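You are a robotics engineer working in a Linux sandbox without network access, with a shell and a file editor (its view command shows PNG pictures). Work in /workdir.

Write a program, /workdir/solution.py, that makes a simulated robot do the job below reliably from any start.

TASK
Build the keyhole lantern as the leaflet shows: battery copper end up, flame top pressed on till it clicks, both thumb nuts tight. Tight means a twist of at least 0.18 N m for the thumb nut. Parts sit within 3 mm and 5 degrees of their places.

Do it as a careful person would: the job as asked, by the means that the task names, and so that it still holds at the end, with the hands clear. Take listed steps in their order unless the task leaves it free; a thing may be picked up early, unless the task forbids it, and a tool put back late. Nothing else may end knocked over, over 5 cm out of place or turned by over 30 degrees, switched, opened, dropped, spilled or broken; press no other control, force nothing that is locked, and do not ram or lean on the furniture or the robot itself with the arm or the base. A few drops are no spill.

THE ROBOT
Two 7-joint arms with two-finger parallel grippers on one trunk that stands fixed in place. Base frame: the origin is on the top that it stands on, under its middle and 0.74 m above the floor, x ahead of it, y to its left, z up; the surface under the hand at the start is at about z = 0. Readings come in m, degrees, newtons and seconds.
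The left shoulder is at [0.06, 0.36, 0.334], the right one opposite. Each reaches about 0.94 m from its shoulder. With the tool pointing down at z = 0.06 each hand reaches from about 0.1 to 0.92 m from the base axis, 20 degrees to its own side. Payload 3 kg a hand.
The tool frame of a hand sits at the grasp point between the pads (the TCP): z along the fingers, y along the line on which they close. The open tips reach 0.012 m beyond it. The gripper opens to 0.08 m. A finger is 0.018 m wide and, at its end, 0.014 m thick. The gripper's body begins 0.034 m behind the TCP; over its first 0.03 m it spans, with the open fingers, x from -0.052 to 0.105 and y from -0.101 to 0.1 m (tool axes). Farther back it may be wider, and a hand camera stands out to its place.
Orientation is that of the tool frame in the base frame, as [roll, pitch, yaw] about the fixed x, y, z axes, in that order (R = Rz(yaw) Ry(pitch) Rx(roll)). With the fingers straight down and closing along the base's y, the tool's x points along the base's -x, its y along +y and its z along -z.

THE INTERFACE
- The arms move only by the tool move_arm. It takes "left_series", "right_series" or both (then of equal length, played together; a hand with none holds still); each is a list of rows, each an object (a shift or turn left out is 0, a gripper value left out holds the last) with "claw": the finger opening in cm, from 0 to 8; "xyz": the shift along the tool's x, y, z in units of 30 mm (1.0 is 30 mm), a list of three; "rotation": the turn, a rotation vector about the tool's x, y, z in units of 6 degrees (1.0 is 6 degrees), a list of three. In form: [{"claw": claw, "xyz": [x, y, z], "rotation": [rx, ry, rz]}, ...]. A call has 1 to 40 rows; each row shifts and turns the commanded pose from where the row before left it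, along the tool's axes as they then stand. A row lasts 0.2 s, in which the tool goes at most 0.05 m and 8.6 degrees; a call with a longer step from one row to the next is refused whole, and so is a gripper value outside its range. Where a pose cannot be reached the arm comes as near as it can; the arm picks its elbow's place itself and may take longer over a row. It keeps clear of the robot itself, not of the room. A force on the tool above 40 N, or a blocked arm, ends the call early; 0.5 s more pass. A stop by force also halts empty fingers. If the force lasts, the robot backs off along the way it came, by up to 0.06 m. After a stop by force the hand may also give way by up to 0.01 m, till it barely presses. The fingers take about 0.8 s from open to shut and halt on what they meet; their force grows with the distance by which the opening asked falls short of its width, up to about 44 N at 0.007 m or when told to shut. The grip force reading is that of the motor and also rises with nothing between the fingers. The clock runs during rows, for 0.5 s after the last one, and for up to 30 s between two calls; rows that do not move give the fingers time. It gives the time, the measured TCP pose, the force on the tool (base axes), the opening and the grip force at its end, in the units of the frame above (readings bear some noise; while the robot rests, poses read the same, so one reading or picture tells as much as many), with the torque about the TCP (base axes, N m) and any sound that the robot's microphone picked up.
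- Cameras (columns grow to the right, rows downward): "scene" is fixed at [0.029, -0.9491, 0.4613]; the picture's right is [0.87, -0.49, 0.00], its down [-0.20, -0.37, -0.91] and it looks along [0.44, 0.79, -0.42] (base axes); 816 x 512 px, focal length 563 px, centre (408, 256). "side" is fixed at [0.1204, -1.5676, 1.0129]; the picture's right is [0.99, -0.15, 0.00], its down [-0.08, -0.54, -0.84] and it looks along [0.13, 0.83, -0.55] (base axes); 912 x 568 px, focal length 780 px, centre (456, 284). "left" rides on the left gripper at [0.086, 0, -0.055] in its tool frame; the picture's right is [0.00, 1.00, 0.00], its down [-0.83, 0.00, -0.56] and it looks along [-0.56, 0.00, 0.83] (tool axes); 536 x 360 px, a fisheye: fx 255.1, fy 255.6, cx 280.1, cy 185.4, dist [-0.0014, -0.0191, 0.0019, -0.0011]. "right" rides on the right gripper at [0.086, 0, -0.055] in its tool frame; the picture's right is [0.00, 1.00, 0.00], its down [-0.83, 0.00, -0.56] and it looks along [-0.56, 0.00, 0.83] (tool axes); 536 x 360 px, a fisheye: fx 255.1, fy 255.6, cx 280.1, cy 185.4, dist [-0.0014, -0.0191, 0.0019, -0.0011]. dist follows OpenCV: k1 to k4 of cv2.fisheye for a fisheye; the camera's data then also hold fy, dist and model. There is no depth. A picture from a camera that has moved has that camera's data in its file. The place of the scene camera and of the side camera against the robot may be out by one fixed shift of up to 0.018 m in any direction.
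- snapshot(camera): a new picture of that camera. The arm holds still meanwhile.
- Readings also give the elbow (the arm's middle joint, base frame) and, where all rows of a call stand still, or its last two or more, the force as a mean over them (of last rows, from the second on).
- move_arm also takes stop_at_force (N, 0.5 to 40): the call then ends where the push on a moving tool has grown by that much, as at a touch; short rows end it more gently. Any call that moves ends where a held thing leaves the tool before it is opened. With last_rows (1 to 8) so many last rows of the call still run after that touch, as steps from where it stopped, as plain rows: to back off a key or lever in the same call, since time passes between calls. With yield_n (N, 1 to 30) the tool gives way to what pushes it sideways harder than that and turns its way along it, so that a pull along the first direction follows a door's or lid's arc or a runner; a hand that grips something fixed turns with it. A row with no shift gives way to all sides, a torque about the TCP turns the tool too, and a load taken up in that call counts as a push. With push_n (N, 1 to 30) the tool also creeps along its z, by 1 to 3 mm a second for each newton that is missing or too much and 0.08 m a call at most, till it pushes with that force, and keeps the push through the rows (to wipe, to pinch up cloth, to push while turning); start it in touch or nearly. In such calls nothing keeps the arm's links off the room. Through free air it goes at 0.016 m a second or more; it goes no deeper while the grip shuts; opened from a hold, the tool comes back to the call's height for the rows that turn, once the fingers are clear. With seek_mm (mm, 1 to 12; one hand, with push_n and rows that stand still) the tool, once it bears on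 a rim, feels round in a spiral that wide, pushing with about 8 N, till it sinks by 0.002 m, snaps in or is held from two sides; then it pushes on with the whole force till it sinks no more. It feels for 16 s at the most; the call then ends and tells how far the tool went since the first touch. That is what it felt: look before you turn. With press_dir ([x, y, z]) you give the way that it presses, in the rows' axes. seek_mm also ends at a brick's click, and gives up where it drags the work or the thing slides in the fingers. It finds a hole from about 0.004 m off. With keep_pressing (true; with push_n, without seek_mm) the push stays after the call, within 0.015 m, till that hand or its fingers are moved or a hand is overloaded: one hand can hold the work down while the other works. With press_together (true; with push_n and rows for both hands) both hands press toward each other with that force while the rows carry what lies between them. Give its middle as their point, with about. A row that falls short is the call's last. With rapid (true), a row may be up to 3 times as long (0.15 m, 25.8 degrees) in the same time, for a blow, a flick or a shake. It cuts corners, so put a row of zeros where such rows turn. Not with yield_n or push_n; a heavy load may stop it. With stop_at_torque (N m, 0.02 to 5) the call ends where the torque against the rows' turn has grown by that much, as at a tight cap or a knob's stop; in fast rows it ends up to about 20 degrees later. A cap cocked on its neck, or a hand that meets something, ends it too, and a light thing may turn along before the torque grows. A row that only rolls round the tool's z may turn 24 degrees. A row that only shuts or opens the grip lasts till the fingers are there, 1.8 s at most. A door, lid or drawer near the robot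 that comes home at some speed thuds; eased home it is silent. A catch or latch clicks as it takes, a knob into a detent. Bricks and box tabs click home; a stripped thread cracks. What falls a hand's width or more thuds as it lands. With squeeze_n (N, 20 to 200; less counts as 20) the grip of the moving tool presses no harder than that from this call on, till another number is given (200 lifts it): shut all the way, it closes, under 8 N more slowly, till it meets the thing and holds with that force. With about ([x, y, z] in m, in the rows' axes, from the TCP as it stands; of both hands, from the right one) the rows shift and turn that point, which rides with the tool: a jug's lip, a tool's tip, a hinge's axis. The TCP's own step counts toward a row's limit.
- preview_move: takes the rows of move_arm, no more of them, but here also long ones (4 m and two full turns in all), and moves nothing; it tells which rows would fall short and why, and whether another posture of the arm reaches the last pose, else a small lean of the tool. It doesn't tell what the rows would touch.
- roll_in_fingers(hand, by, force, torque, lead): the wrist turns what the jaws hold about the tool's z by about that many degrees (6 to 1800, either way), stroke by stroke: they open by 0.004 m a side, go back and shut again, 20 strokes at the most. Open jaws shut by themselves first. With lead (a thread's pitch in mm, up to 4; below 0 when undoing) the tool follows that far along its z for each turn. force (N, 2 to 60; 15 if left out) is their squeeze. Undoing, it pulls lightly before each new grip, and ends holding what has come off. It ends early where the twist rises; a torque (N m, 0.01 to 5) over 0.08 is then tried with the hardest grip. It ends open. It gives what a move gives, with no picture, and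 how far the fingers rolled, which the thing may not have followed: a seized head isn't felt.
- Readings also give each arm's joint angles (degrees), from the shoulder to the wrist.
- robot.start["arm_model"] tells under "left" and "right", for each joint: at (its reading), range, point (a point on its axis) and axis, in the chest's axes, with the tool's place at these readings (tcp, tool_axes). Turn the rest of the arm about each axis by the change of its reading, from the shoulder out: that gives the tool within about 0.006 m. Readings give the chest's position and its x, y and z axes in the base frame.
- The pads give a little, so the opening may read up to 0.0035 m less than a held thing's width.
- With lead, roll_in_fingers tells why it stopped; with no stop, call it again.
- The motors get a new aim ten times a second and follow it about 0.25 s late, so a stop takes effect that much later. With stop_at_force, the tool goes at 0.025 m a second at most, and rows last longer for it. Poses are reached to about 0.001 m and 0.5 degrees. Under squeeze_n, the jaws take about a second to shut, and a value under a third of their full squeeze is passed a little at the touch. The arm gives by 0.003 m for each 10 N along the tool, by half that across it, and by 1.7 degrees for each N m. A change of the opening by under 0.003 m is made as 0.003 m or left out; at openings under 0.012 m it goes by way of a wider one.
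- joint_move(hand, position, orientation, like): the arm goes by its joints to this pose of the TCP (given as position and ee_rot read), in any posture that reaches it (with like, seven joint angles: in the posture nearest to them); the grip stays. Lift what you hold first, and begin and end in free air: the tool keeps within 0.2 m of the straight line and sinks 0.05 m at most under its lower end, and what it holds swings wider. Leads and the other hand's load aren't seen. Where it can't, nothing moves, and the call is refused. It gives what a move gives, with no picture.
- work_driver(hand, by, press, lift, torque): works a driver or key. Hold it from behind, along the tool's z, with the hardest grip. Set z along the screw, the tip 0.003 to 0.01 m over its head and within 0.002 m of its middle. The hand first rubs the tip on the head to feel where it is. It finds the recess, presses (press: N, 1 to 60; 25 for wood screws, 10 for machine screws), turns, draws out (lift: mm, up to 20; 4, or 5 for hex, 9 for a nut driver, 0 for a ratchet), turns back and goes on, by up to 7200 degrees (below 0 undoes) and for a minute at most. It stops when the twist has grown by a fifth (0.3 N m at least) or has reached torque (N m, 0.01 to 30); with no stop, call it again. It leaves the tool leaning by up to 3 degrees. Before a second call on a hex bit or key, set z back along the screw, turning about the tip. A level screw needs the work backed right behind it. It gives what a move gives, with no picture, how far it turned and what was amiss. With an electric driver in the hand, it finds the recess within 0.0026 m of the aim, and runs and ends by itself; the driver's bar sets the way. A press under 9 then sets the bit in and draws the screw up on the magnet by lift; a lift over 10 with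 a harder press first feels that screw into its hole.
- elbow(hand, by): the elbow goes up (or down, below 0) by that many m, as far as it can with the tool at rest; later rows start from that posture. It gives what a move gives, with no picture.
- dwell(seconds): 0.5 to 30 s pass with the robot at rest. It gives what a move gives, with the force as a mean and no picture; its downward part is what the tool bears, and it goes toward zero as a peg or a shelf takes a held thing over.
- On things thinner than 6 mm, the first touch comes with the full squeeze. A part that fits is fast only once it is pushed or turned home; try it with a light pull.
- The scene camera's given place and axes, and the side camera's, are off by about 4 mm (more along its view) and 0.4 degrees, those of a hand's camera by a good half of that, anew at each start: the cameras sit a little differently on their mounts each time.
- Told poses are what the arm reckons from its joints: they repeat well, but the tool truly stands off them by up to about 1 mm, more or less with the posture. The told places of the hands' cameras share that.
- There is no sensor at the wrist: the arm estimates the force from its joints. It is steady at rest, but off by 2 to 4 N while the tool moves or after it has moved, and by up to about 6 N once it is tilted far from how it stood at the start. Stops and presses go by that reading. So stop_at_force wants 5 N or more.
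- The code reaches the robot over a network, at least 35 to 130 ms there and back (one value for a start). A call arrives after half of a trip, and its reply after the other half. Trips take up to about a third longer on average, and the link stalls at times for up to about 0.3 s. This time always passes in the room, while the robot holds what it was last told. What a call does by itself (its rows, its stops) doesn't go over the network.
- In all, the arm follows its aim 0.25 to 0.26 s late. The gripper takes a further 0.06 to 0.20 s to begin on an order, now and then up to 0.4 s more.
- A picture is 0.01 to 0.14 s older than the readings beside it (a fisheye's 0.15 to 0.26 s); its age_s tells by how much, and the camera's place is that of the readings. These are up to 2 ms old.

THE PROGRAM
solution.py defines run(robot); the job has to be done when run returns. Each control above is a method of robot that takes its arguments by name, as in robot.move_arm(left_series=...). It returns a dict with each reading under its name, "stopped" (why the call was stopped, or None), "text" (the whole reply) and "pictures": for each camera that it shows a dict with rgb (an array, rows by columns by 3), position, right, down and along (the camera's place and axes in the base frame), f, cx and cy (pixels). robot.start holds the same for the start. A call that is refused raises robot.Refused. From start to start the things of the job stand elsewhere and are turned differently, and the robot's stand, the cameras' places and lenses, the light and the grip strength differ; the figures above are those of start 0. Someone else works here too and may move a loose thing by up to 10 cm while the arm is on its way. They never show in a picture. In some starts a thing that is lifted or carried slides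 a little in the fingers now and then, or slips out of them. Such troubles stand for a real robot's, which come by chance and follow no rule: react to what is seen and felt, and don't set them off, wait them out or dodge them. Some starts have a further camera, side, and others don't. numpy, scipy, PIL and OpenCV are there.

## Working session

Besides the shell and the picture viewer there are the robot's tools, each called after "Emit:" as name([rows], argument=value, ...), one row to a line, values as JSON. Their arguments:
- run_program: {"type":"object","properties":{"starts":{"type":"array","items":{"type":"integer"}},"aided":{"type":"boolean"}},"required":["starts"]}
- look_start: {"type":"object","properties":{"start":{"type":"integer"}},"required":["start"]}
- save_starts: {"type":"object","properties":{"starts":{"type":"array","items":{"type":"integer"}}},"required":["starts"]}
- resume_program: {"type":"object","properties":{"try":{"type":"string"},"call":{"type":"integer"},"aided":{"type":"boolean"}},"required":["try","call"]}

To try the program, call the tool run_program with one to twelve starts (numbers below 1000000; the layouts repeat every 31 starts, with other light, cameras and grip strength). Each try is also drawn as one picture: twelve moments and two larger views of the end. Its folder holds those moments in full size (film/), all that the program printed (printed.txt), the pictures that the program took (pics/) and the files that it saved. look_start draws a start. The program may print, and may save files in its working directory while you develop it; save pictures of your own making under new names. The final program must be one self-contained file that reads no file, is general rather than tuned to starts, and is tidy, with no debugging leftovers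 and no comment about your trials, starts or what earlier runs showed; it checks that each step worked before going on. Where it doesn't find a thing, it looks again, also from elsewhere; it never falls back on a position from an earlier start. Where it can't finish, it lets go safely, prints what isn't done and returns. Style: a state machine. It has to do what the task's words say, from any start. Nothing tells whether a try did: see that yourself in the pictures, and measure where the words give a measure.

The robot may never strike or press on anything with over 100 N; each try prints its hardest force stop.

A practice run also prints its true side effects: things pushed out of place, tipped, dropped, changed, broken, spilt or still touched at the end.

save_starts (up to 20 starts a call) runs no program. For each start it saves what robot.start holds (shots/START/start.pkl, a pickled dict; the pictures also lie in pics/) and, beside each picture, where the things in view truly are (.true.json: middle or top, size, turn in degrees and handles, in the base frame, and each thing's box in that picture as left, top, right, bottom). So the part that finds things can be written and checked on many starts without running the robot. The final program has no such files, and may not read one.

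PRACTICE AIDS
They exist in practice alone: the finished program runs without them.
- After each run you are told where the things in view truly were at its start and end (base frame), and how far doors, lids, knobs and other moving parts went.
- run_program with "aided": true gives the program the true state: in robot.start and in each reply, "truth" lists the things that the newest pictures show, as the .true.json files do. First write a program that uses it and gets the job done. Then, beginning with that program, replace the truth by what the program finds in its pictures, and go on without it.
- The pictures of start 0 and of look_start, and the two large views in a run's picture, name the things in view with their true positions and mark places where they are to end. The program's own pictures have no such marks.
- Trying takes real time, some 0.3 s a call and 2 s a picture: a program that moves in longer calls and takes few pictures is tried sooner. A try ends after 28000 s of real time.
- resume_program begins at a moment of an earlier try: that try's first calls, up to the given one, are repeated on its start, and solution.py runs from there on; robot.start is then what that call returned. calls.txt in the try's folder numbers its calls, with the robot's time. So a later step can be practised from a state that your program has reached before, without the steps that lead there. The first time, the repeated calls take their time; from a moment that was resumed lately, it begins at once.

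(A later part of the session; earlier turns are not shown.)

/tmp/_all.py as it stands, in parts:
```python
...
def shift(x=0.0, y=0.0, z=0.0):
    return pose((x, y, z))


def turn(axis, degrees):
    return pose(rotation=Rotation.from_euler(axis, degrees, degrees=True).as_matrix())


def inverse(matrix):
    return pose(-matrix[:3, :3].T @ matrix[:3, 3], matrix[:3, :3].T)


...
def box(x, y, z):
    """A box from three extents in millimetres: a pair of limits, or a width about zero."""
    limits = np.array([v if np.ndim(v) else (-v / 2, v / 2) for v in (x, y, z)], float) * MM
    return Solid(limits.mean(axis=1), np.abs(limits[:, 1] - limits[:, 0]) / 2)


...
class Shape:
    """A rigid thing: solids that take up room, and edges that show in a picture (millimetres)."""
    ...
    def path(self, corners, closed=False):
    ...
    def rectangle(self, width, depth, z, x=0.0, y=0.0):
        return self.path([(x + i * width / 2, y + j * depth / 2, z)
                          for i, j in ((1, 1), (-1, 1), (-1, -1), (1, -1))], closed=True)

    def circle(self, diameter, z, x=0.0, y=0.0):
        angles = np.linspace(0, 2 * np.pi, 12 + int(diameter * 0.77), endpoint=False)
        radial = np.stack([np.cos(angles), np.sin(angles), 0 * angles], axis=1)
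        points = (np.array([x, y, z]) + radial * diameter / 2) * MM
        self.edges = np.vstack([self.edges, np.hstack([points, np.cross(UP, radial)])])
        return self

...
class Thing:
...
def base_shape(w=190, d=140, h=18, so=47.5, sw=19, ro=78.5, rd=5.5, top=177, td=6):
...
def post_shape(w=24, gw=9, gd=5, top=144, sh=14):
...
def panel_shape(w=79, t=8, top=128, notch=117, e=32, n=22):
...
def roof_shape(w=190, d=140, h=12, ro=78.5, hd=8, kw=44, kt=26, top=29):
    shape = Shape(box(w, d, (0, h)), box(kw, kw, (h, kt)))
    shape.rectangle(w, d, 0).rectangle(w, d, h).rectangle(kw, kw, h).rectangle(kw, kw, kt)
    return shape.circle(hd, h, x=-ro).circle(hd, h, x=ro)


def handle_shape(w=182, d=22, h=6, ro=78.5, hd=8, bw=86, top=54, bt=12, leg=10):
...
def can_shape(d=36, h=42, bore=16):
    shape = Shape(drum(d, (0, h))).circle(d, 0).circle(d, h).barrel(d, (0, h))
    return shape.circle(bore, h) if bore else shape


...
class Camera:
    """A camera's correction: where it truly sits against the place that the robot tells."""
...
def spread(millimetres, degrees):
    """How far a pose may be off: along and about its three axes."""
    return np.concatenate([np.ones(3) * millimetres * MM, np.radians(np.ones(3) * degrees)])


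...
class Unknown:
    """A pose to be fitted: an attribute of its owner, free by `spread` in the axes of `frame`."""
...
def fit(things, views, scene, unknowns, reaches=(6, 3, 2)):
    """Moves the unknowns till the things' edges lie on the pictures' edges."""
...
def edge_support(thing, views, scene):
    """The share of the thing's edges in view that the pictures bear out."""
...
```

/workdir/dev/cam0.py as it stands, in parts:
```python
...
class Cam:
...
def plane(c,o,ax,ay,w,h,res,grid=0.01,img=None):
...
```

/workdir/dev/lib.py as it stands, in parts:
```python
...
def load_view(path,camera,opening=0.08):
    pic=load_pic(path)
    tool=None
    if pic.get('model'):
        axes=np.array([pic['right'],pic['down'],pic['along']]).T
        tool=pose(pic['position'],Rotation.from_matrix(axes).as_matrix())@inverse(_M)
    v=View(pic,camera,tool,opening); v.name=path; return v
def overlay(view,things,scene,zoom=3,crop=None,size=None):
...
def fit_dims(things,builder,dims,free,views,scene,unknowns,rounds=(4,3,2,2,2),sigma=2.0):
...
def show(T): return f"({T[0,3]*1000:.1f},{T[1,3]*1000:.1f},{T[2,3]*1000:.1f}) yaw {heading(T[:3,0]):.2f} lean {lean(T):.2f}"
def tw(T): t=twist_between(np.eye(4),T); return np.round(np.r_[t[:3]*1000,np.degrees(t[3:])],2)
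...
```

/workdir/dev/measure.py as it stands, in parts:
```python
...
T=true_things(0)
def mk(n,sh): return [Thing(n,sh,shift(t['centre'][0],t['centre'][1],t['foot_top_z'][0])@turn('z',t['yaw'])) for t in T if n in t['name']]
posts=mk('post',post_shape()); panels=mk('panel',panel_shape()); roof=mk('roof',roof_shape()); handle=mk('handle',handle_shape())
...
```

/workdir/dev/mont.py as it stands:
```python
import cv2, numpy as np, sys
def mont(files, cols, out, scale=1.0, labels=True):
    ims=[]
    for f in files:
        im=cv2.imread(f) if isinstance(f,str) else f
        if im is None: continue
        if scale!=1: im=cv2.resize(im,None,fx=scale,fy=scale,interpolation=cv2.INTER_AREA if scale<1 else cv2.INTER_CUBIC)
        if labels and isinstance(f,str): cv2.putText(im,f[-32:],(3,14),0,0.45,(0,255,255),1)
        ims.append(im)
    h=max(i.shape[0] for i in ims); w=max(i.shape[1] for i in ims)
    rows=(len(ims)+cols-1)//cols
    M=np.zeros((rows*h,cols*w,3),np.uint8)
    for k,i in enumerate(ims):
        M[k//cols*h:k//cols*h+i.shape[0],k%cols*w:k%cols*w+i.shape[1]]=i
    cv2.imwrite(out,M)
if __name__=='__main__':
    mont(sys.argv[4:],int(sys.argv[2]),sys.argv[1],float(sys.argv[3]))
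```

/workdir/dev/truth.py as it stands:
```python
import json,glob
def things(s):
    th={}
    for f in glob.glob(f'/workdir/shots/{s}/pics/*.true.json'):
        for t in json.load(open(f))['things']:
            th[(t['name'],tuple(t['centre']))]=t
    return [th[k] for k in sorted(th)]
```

View /workdir/view/a.png

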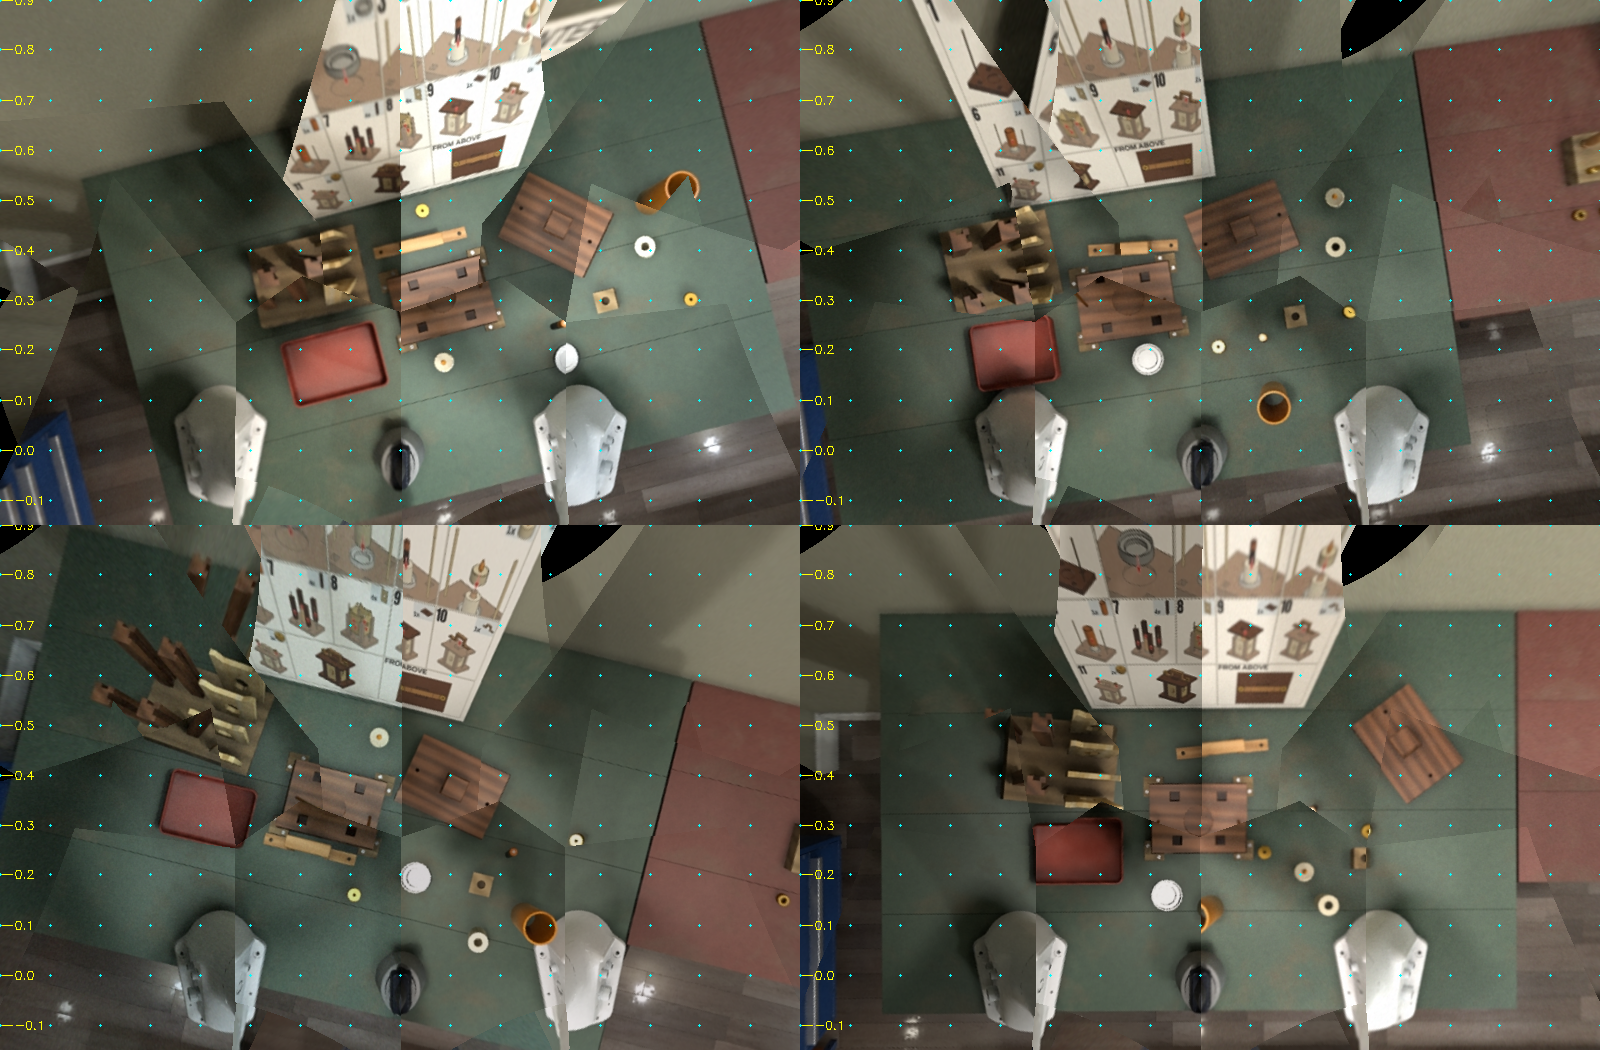

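```bash
cd /workdir
cat > /tmp/z.py <<'E'
import sys; sys.path.insert(0,'dev')
from lib import *
import inspect
def defaults(f): return {k:v.default+1e-3 for k,v in inspect.signature(f).parameters.items()}
def bench_shape(w=420,back=150,top=257,wall=185,z0=1,yl=600,yr=-680):
    s=Shape(box((wall,wall+100),2000,(0,900)))
    s.path([(0,-w/2,z0),(0,w/2,z0),(back,w/2,top),(back,-w/2,top)],closed=True)
    s.path([(wall,-600,0),(wall,-280,0)]).path([(wall,560,0),(wall,280,0)])
    s.path([(-300,yl,0),(wall,yl,0)]).path([(-300,yr,0),(wall,yr,0)])
    return s
def rack_shape(w=220,d=160,h=26):
    return Shape(box(w,d,(0,h))).rectangle(w,d,h).rectangle(w,d,0)
def tray_shape(w=178,d=130,h=25):
    s=Shape(box(w,d,(0,h)))
    for k in (-1,1): s.path([(-70,k*d/2,h),(70,k*d/2,h)]).path([(k*w/2,-45,h),(k*w/2,45,h)])
    return s
def block_shape(w=40,d=40,h=20,b=15): return Shape(box(w,d,(0,h))).rectangle(w,d,h).rectangle(w,d,0).circle(b,h)
init={6:dict(bench=(0.535,0.005,0),rack=(0.43,0.275,-95),tray=(0.247,0.245,-90),block=(0.233,-0.32,-5),base=(0.315,0.003,-90)),
      3:dict(bench=(0.555,0.083,-12),rack=(0.513,0.38,-109),tray=(0.335,0.385,-102),block=(0.182,-0.16,-10),base=(0.342,0.13,-102))}
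for s in (6,3):
    cl,cr=Camera(),Camera()
    V=[load_view(f,cl if 'left' in f else cr) for f in sorted(glob.glob(f'runs/007_start{s}/pics/*t.png')) if '000_' not in f]
    th={k:Thing(k,globals()[k+'_shape'](),shift(*v[:2])@turn('z',v[2])) for k,v in init[s].items()}
    th['base'].shape=base_shape(h=20,so=47,sw=19,ro=78.2,rd=5)
    T=true_things(s)
    def mk(n,sh): return [Thing(n,sh,shift(t['centre'][0],t['centre'][1],t['foot_top_z'][0])@turn('z',t['yaw'])) for t in T if n in t['name']]
    known=mk('post',post_shape())+mk('panel',panel_shape())+mk('roof',roof_shape())+mk('handle',handle_shape())+mk('tube',can_shape(51,98,45))+mk('body',can_shape(36,42,15))
    scene=known+[th[k] for k in ('rack','tray','block','base')]
    fit(known,V,scene,[Unknown(c,'mount',spread(2.5,0.3)) for c in (cl,cr)]+[Unknown(t,'pose',spread((0.4,0.4,0.3),(0.1,0.1,0.4))) for t in known])
    print(tw(cl.mount),tw(cr.mount))
    for k,t in th.items():
        fit([t],V,scene,[Unknown(t,'pose',spread((10,10,0.1),(0.01,0.01,4)))],(10,6,3))
        if k!='base':
            b=globals()[k+'_shape']; d=defaults(b)
            fit_dims([t],b,d,[x for x in d if x!='z0'],V,scene,[Unknown(t,'pose',spread((10,10,0.1),(0.01,0.01,4)))],rounds=(12,10,8,6,4,3,2,2),sigma=10)
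        print(k,show(t.pose),round(edge_support(t,V,scene),2))
    R=inverse(th['rack'].pose)
    fit(known[:8],V,scene,[Unknown(t,'pose',spread((2,2,0.3),(0.1,0.1,1))) for t in known[:8]])
    for t in known[:8]: print(t.name,show(R@t.pose))
    for k in ('base','rack','tray'): print(k,show(inverse(th['bench'].pose)@th[k].pose))
mont([overlay(V[i],list(th.values()),scene,zoom=1.5) for i in (2,3,4,9)],2,'view/a.png')
E
python3 /tmp/z.py
```

```text
[-0.55  0.14 -1.35  0.04 -0.05 -0.16] [ 1.06  1.46 -0.98  0.12 -0.08 -0.18]
{'w': '421.34+-0.32', 'back': '148.03+-0.59', 'top': '266.45+-0.48', 'wall': '194.02+-0.33', 'yl': '634.87+-0.30', 'yr': '-640.89+-0.29'}
bench (533.9,5.8,0.2) yaw 0.51 lean 0.00 0.85
{'w': '220.06+-0.26', 'd': '160.15+-0.36', 'h': '25.72+-0.36'}
rack (423.7,283.4,-0.0) yaw -94.89 lean 0.00 0.74
{'w': '176.92+-0.29', 'd': '121.31+-0.24', 'h': '30.11+-0.27'}
tray (245.6,244.7,-0.0) yaw -89.43 lean 0.00 0.82
{'w': '40.12+-0.28', 'd': '40.36+-0.33', 'h': '19.88+-0.28', 'b': '13.87+-0.36'}
block (234.2,-319.0,-0.0) yaw 0.45 lean 0.00 0.85
base (313.6,4.0,0.3) yaw -89.51 lean 0.00 0.77
post (-24.2,-39.9,11.9) yaw -0.04 lean 0.02
post (-84.2,-40.0,11.8) yaw -0.14 lean 0.04
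post (-23.8,40.0,11.7) yaw -0.33 lean 0.06
post (-84.1,40.2,11.8) yaw -0.62 lean 0.04
panel (54.7,-62.8,8.0) yaw -0.10 lean 0.04
panel (54.7,-20.9,8.1) yaw 0.02 lean 0.05
panel (55.0,21.4,8.1) yaw -0.04 lean 0.02
panel (55.2,63.3,7.9) yaw -0.14 lean 0.05
base (-220.2,0.2,0.1) yaw -90.02 lean 0.00
rack (-107.7,278.6,-0.1) yaw -95.40 lean 0.00
tray (-286.1,241.5,-0.1) yaw -89.94 lean 0.00
[ 1.08  0.31  3.04 -0.04 -0.25 -0.07] [-0.31  2.58 -1.15 -0.1   0.19 -0.29]
{'w': '421.32+-0.46', 'back': '146.71+-0.78', 'top': '267.08+-0.56', 'wall': '194.69+-0.36', 'yl': '634.19+-0.63', 'yr': '-640.30+-0.29'}
bench (555.2,83.4,0.1) yaw -13.60 lean 0.00 0.83
{'w': '220.19+-0.39', 'd': '159.73+-0.54', 'h': '25.51+-0.38'}
rack (511.4,382.9,0.0) yaw -109.34 lean 0.00 0.82
{'w': '176.86+-0.32', 'd': '121.10+-0.29', 'h': '30.18+-0.34'}
tray (333.4,385.5,0.0) yaw -103.54 lean 0.00 0.76
{'w': '40.01+-0.29', 'd': '40.06+-0.29', 'h': '19.40+-0.26', 'b': '14.55+-0.36'}
block (185.4,-158.9,-0.1) yaw -13.54 lean 0.00 0.92
base (340.7,135.2,0.3) yaw -103.49 lean 0.00 0.79
post (-24.0,-39.8,11.8) yaw -0.43 lean 0.05
post (-83.9,-39.8,11.8) yaw 0.02 lean 0.07
post (-24.0,40.1,11.9) yaw 0.03 lean 0.02
post (-84.0,40.3,11.8) yaw -0.28 lean 0.03
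panel (55.3,-62.7,8.1) yaw -0.33 lean 0.08
panel (55.2,-20.7,8.1) yaw 0.15 lean 0.00
panel (55.0,21.3,8.0) yaw 0.04 lean 0.03
panel (55.1,63.5,8.0) yaw -0.12 lean 0.03
base (-220.6,-0.1,0.2) yaw -89.89 lean 0.00
rack (-113.0,280.9,-0.1) yaw -95.74 lean 0.01
tray (-286.5,241.5,-0.1) yaw -89.94 lean 0.00
```

View /workdir/view/a.png

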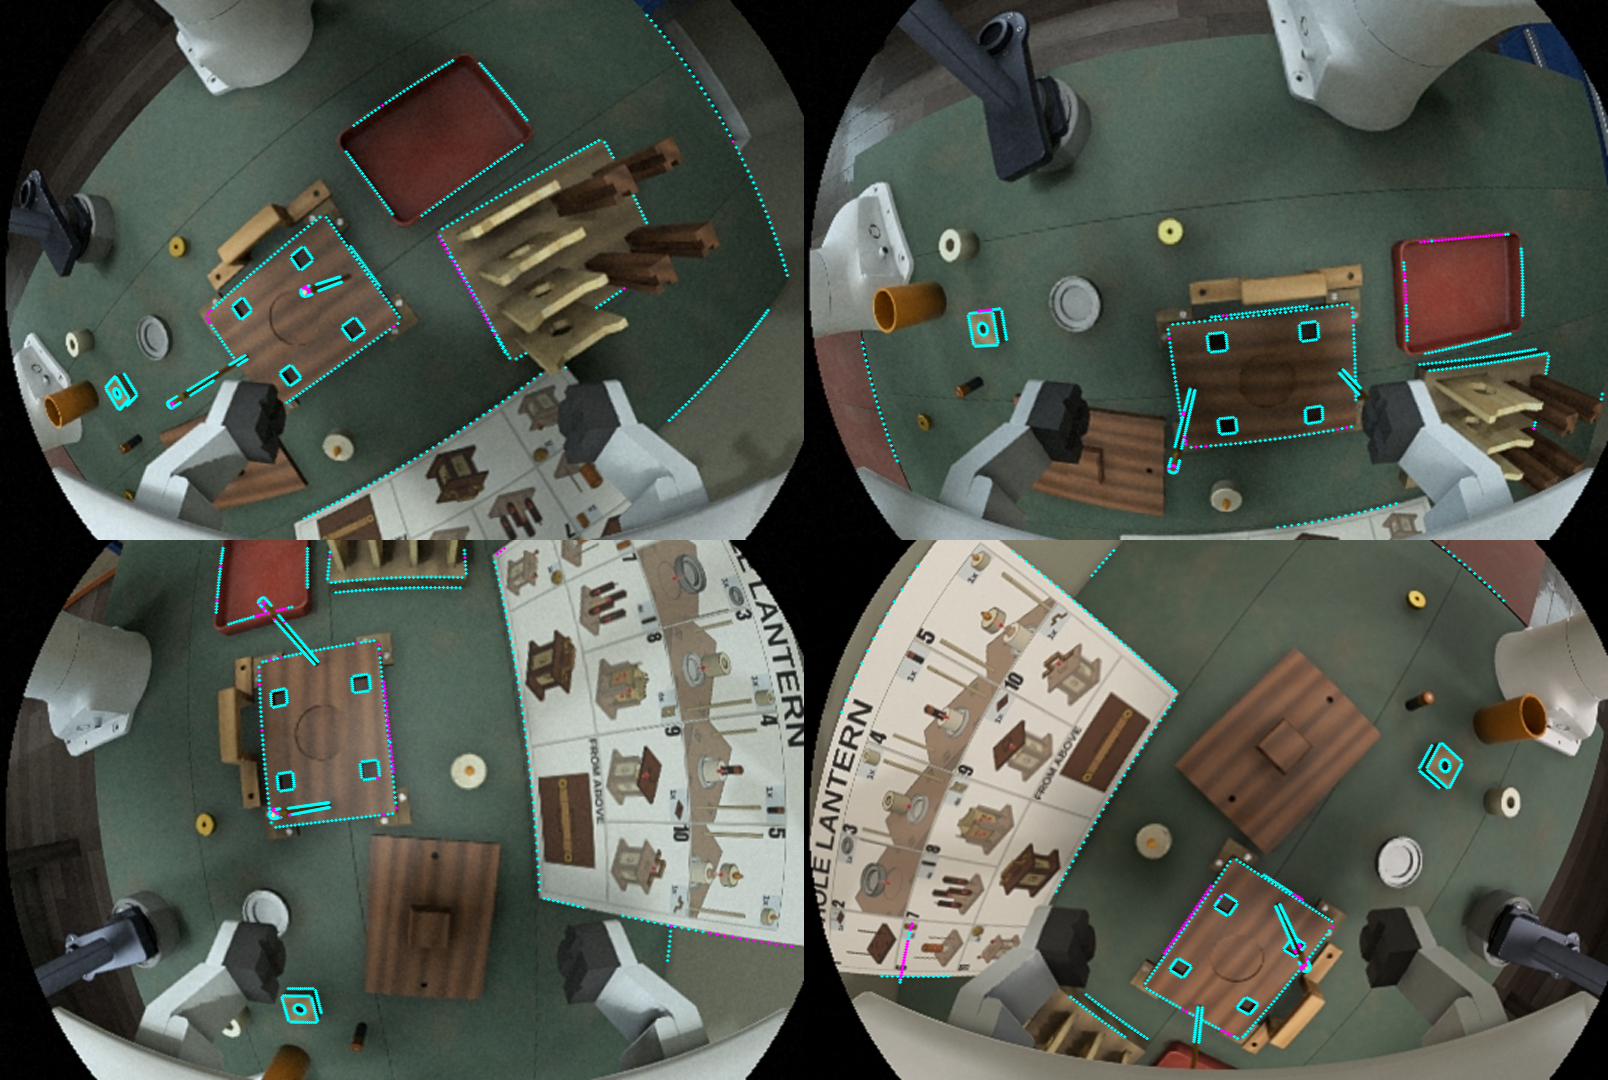

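```bash
cd /workdir
cat > /tmp/z.py <<'E'
import sys; sys.path.insert(0,'dev')
from lib import *
from cam0 import Cam, plane
def side(path,c,w=0.06,res=0.00015,z=0.012):
    k=Cam(path); d=np.array([c[0],c[1],0])-k.p; d[2]=0; d/=np.linalg.norm(d)
    im=plane(k,(c[0],c[1],z),np.cross(d,[0,0,1]),(0,0,1),w,w,res,grid=0.005)
    return np.clip((im/255.)**0.75*255,0,255).astype(np.uint8)
P='runs/006_start27/pics/'
def crop(p,x0,y0,w,h,z,g=0.8):
    im=cv2.imread(p)[y0:y0+h,x0:x0+w]
    im=np.clip((im/255.)**g*255,0,255).astype(np.uint8)
    return cv2.resize(im,None,fx=z,fy=z,interpolation=cv2.INTER_CUBIC)
Q='runs/006_start16/pics/'
mont([crop(P+'065_left.png',25,98,80,80,5),crop(P+'151_left.png',135,105,80,80,5),crop(P+'151_left.png',105,258,50,50,8),crop(P+'207_left.png',25,195,60,60,6.6),
      crop(Q+'016_right.png',215,210,130,130,3.07),crop(Q+'021_left.png',240,220,80,80,5),crop(Q+'026_left.png',240,175,80,80,5),crop('runs/007_start0/pics/000_scene.png',450,425,50,50,8),
      crop('runs/004_start0/pics/067_right.png',215,0,130,130,3.07),crop('runs/004_start0/pics/067_right.png',290,115,70,70,5.7),crop(P+'123_left.png',110,260,90,90,4.4),crop(P+'158_left.png',225,190,120,120,3.3)],4,'view/a.png')
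E
python3 /tmp/z.py
```

```text
(no output)
```

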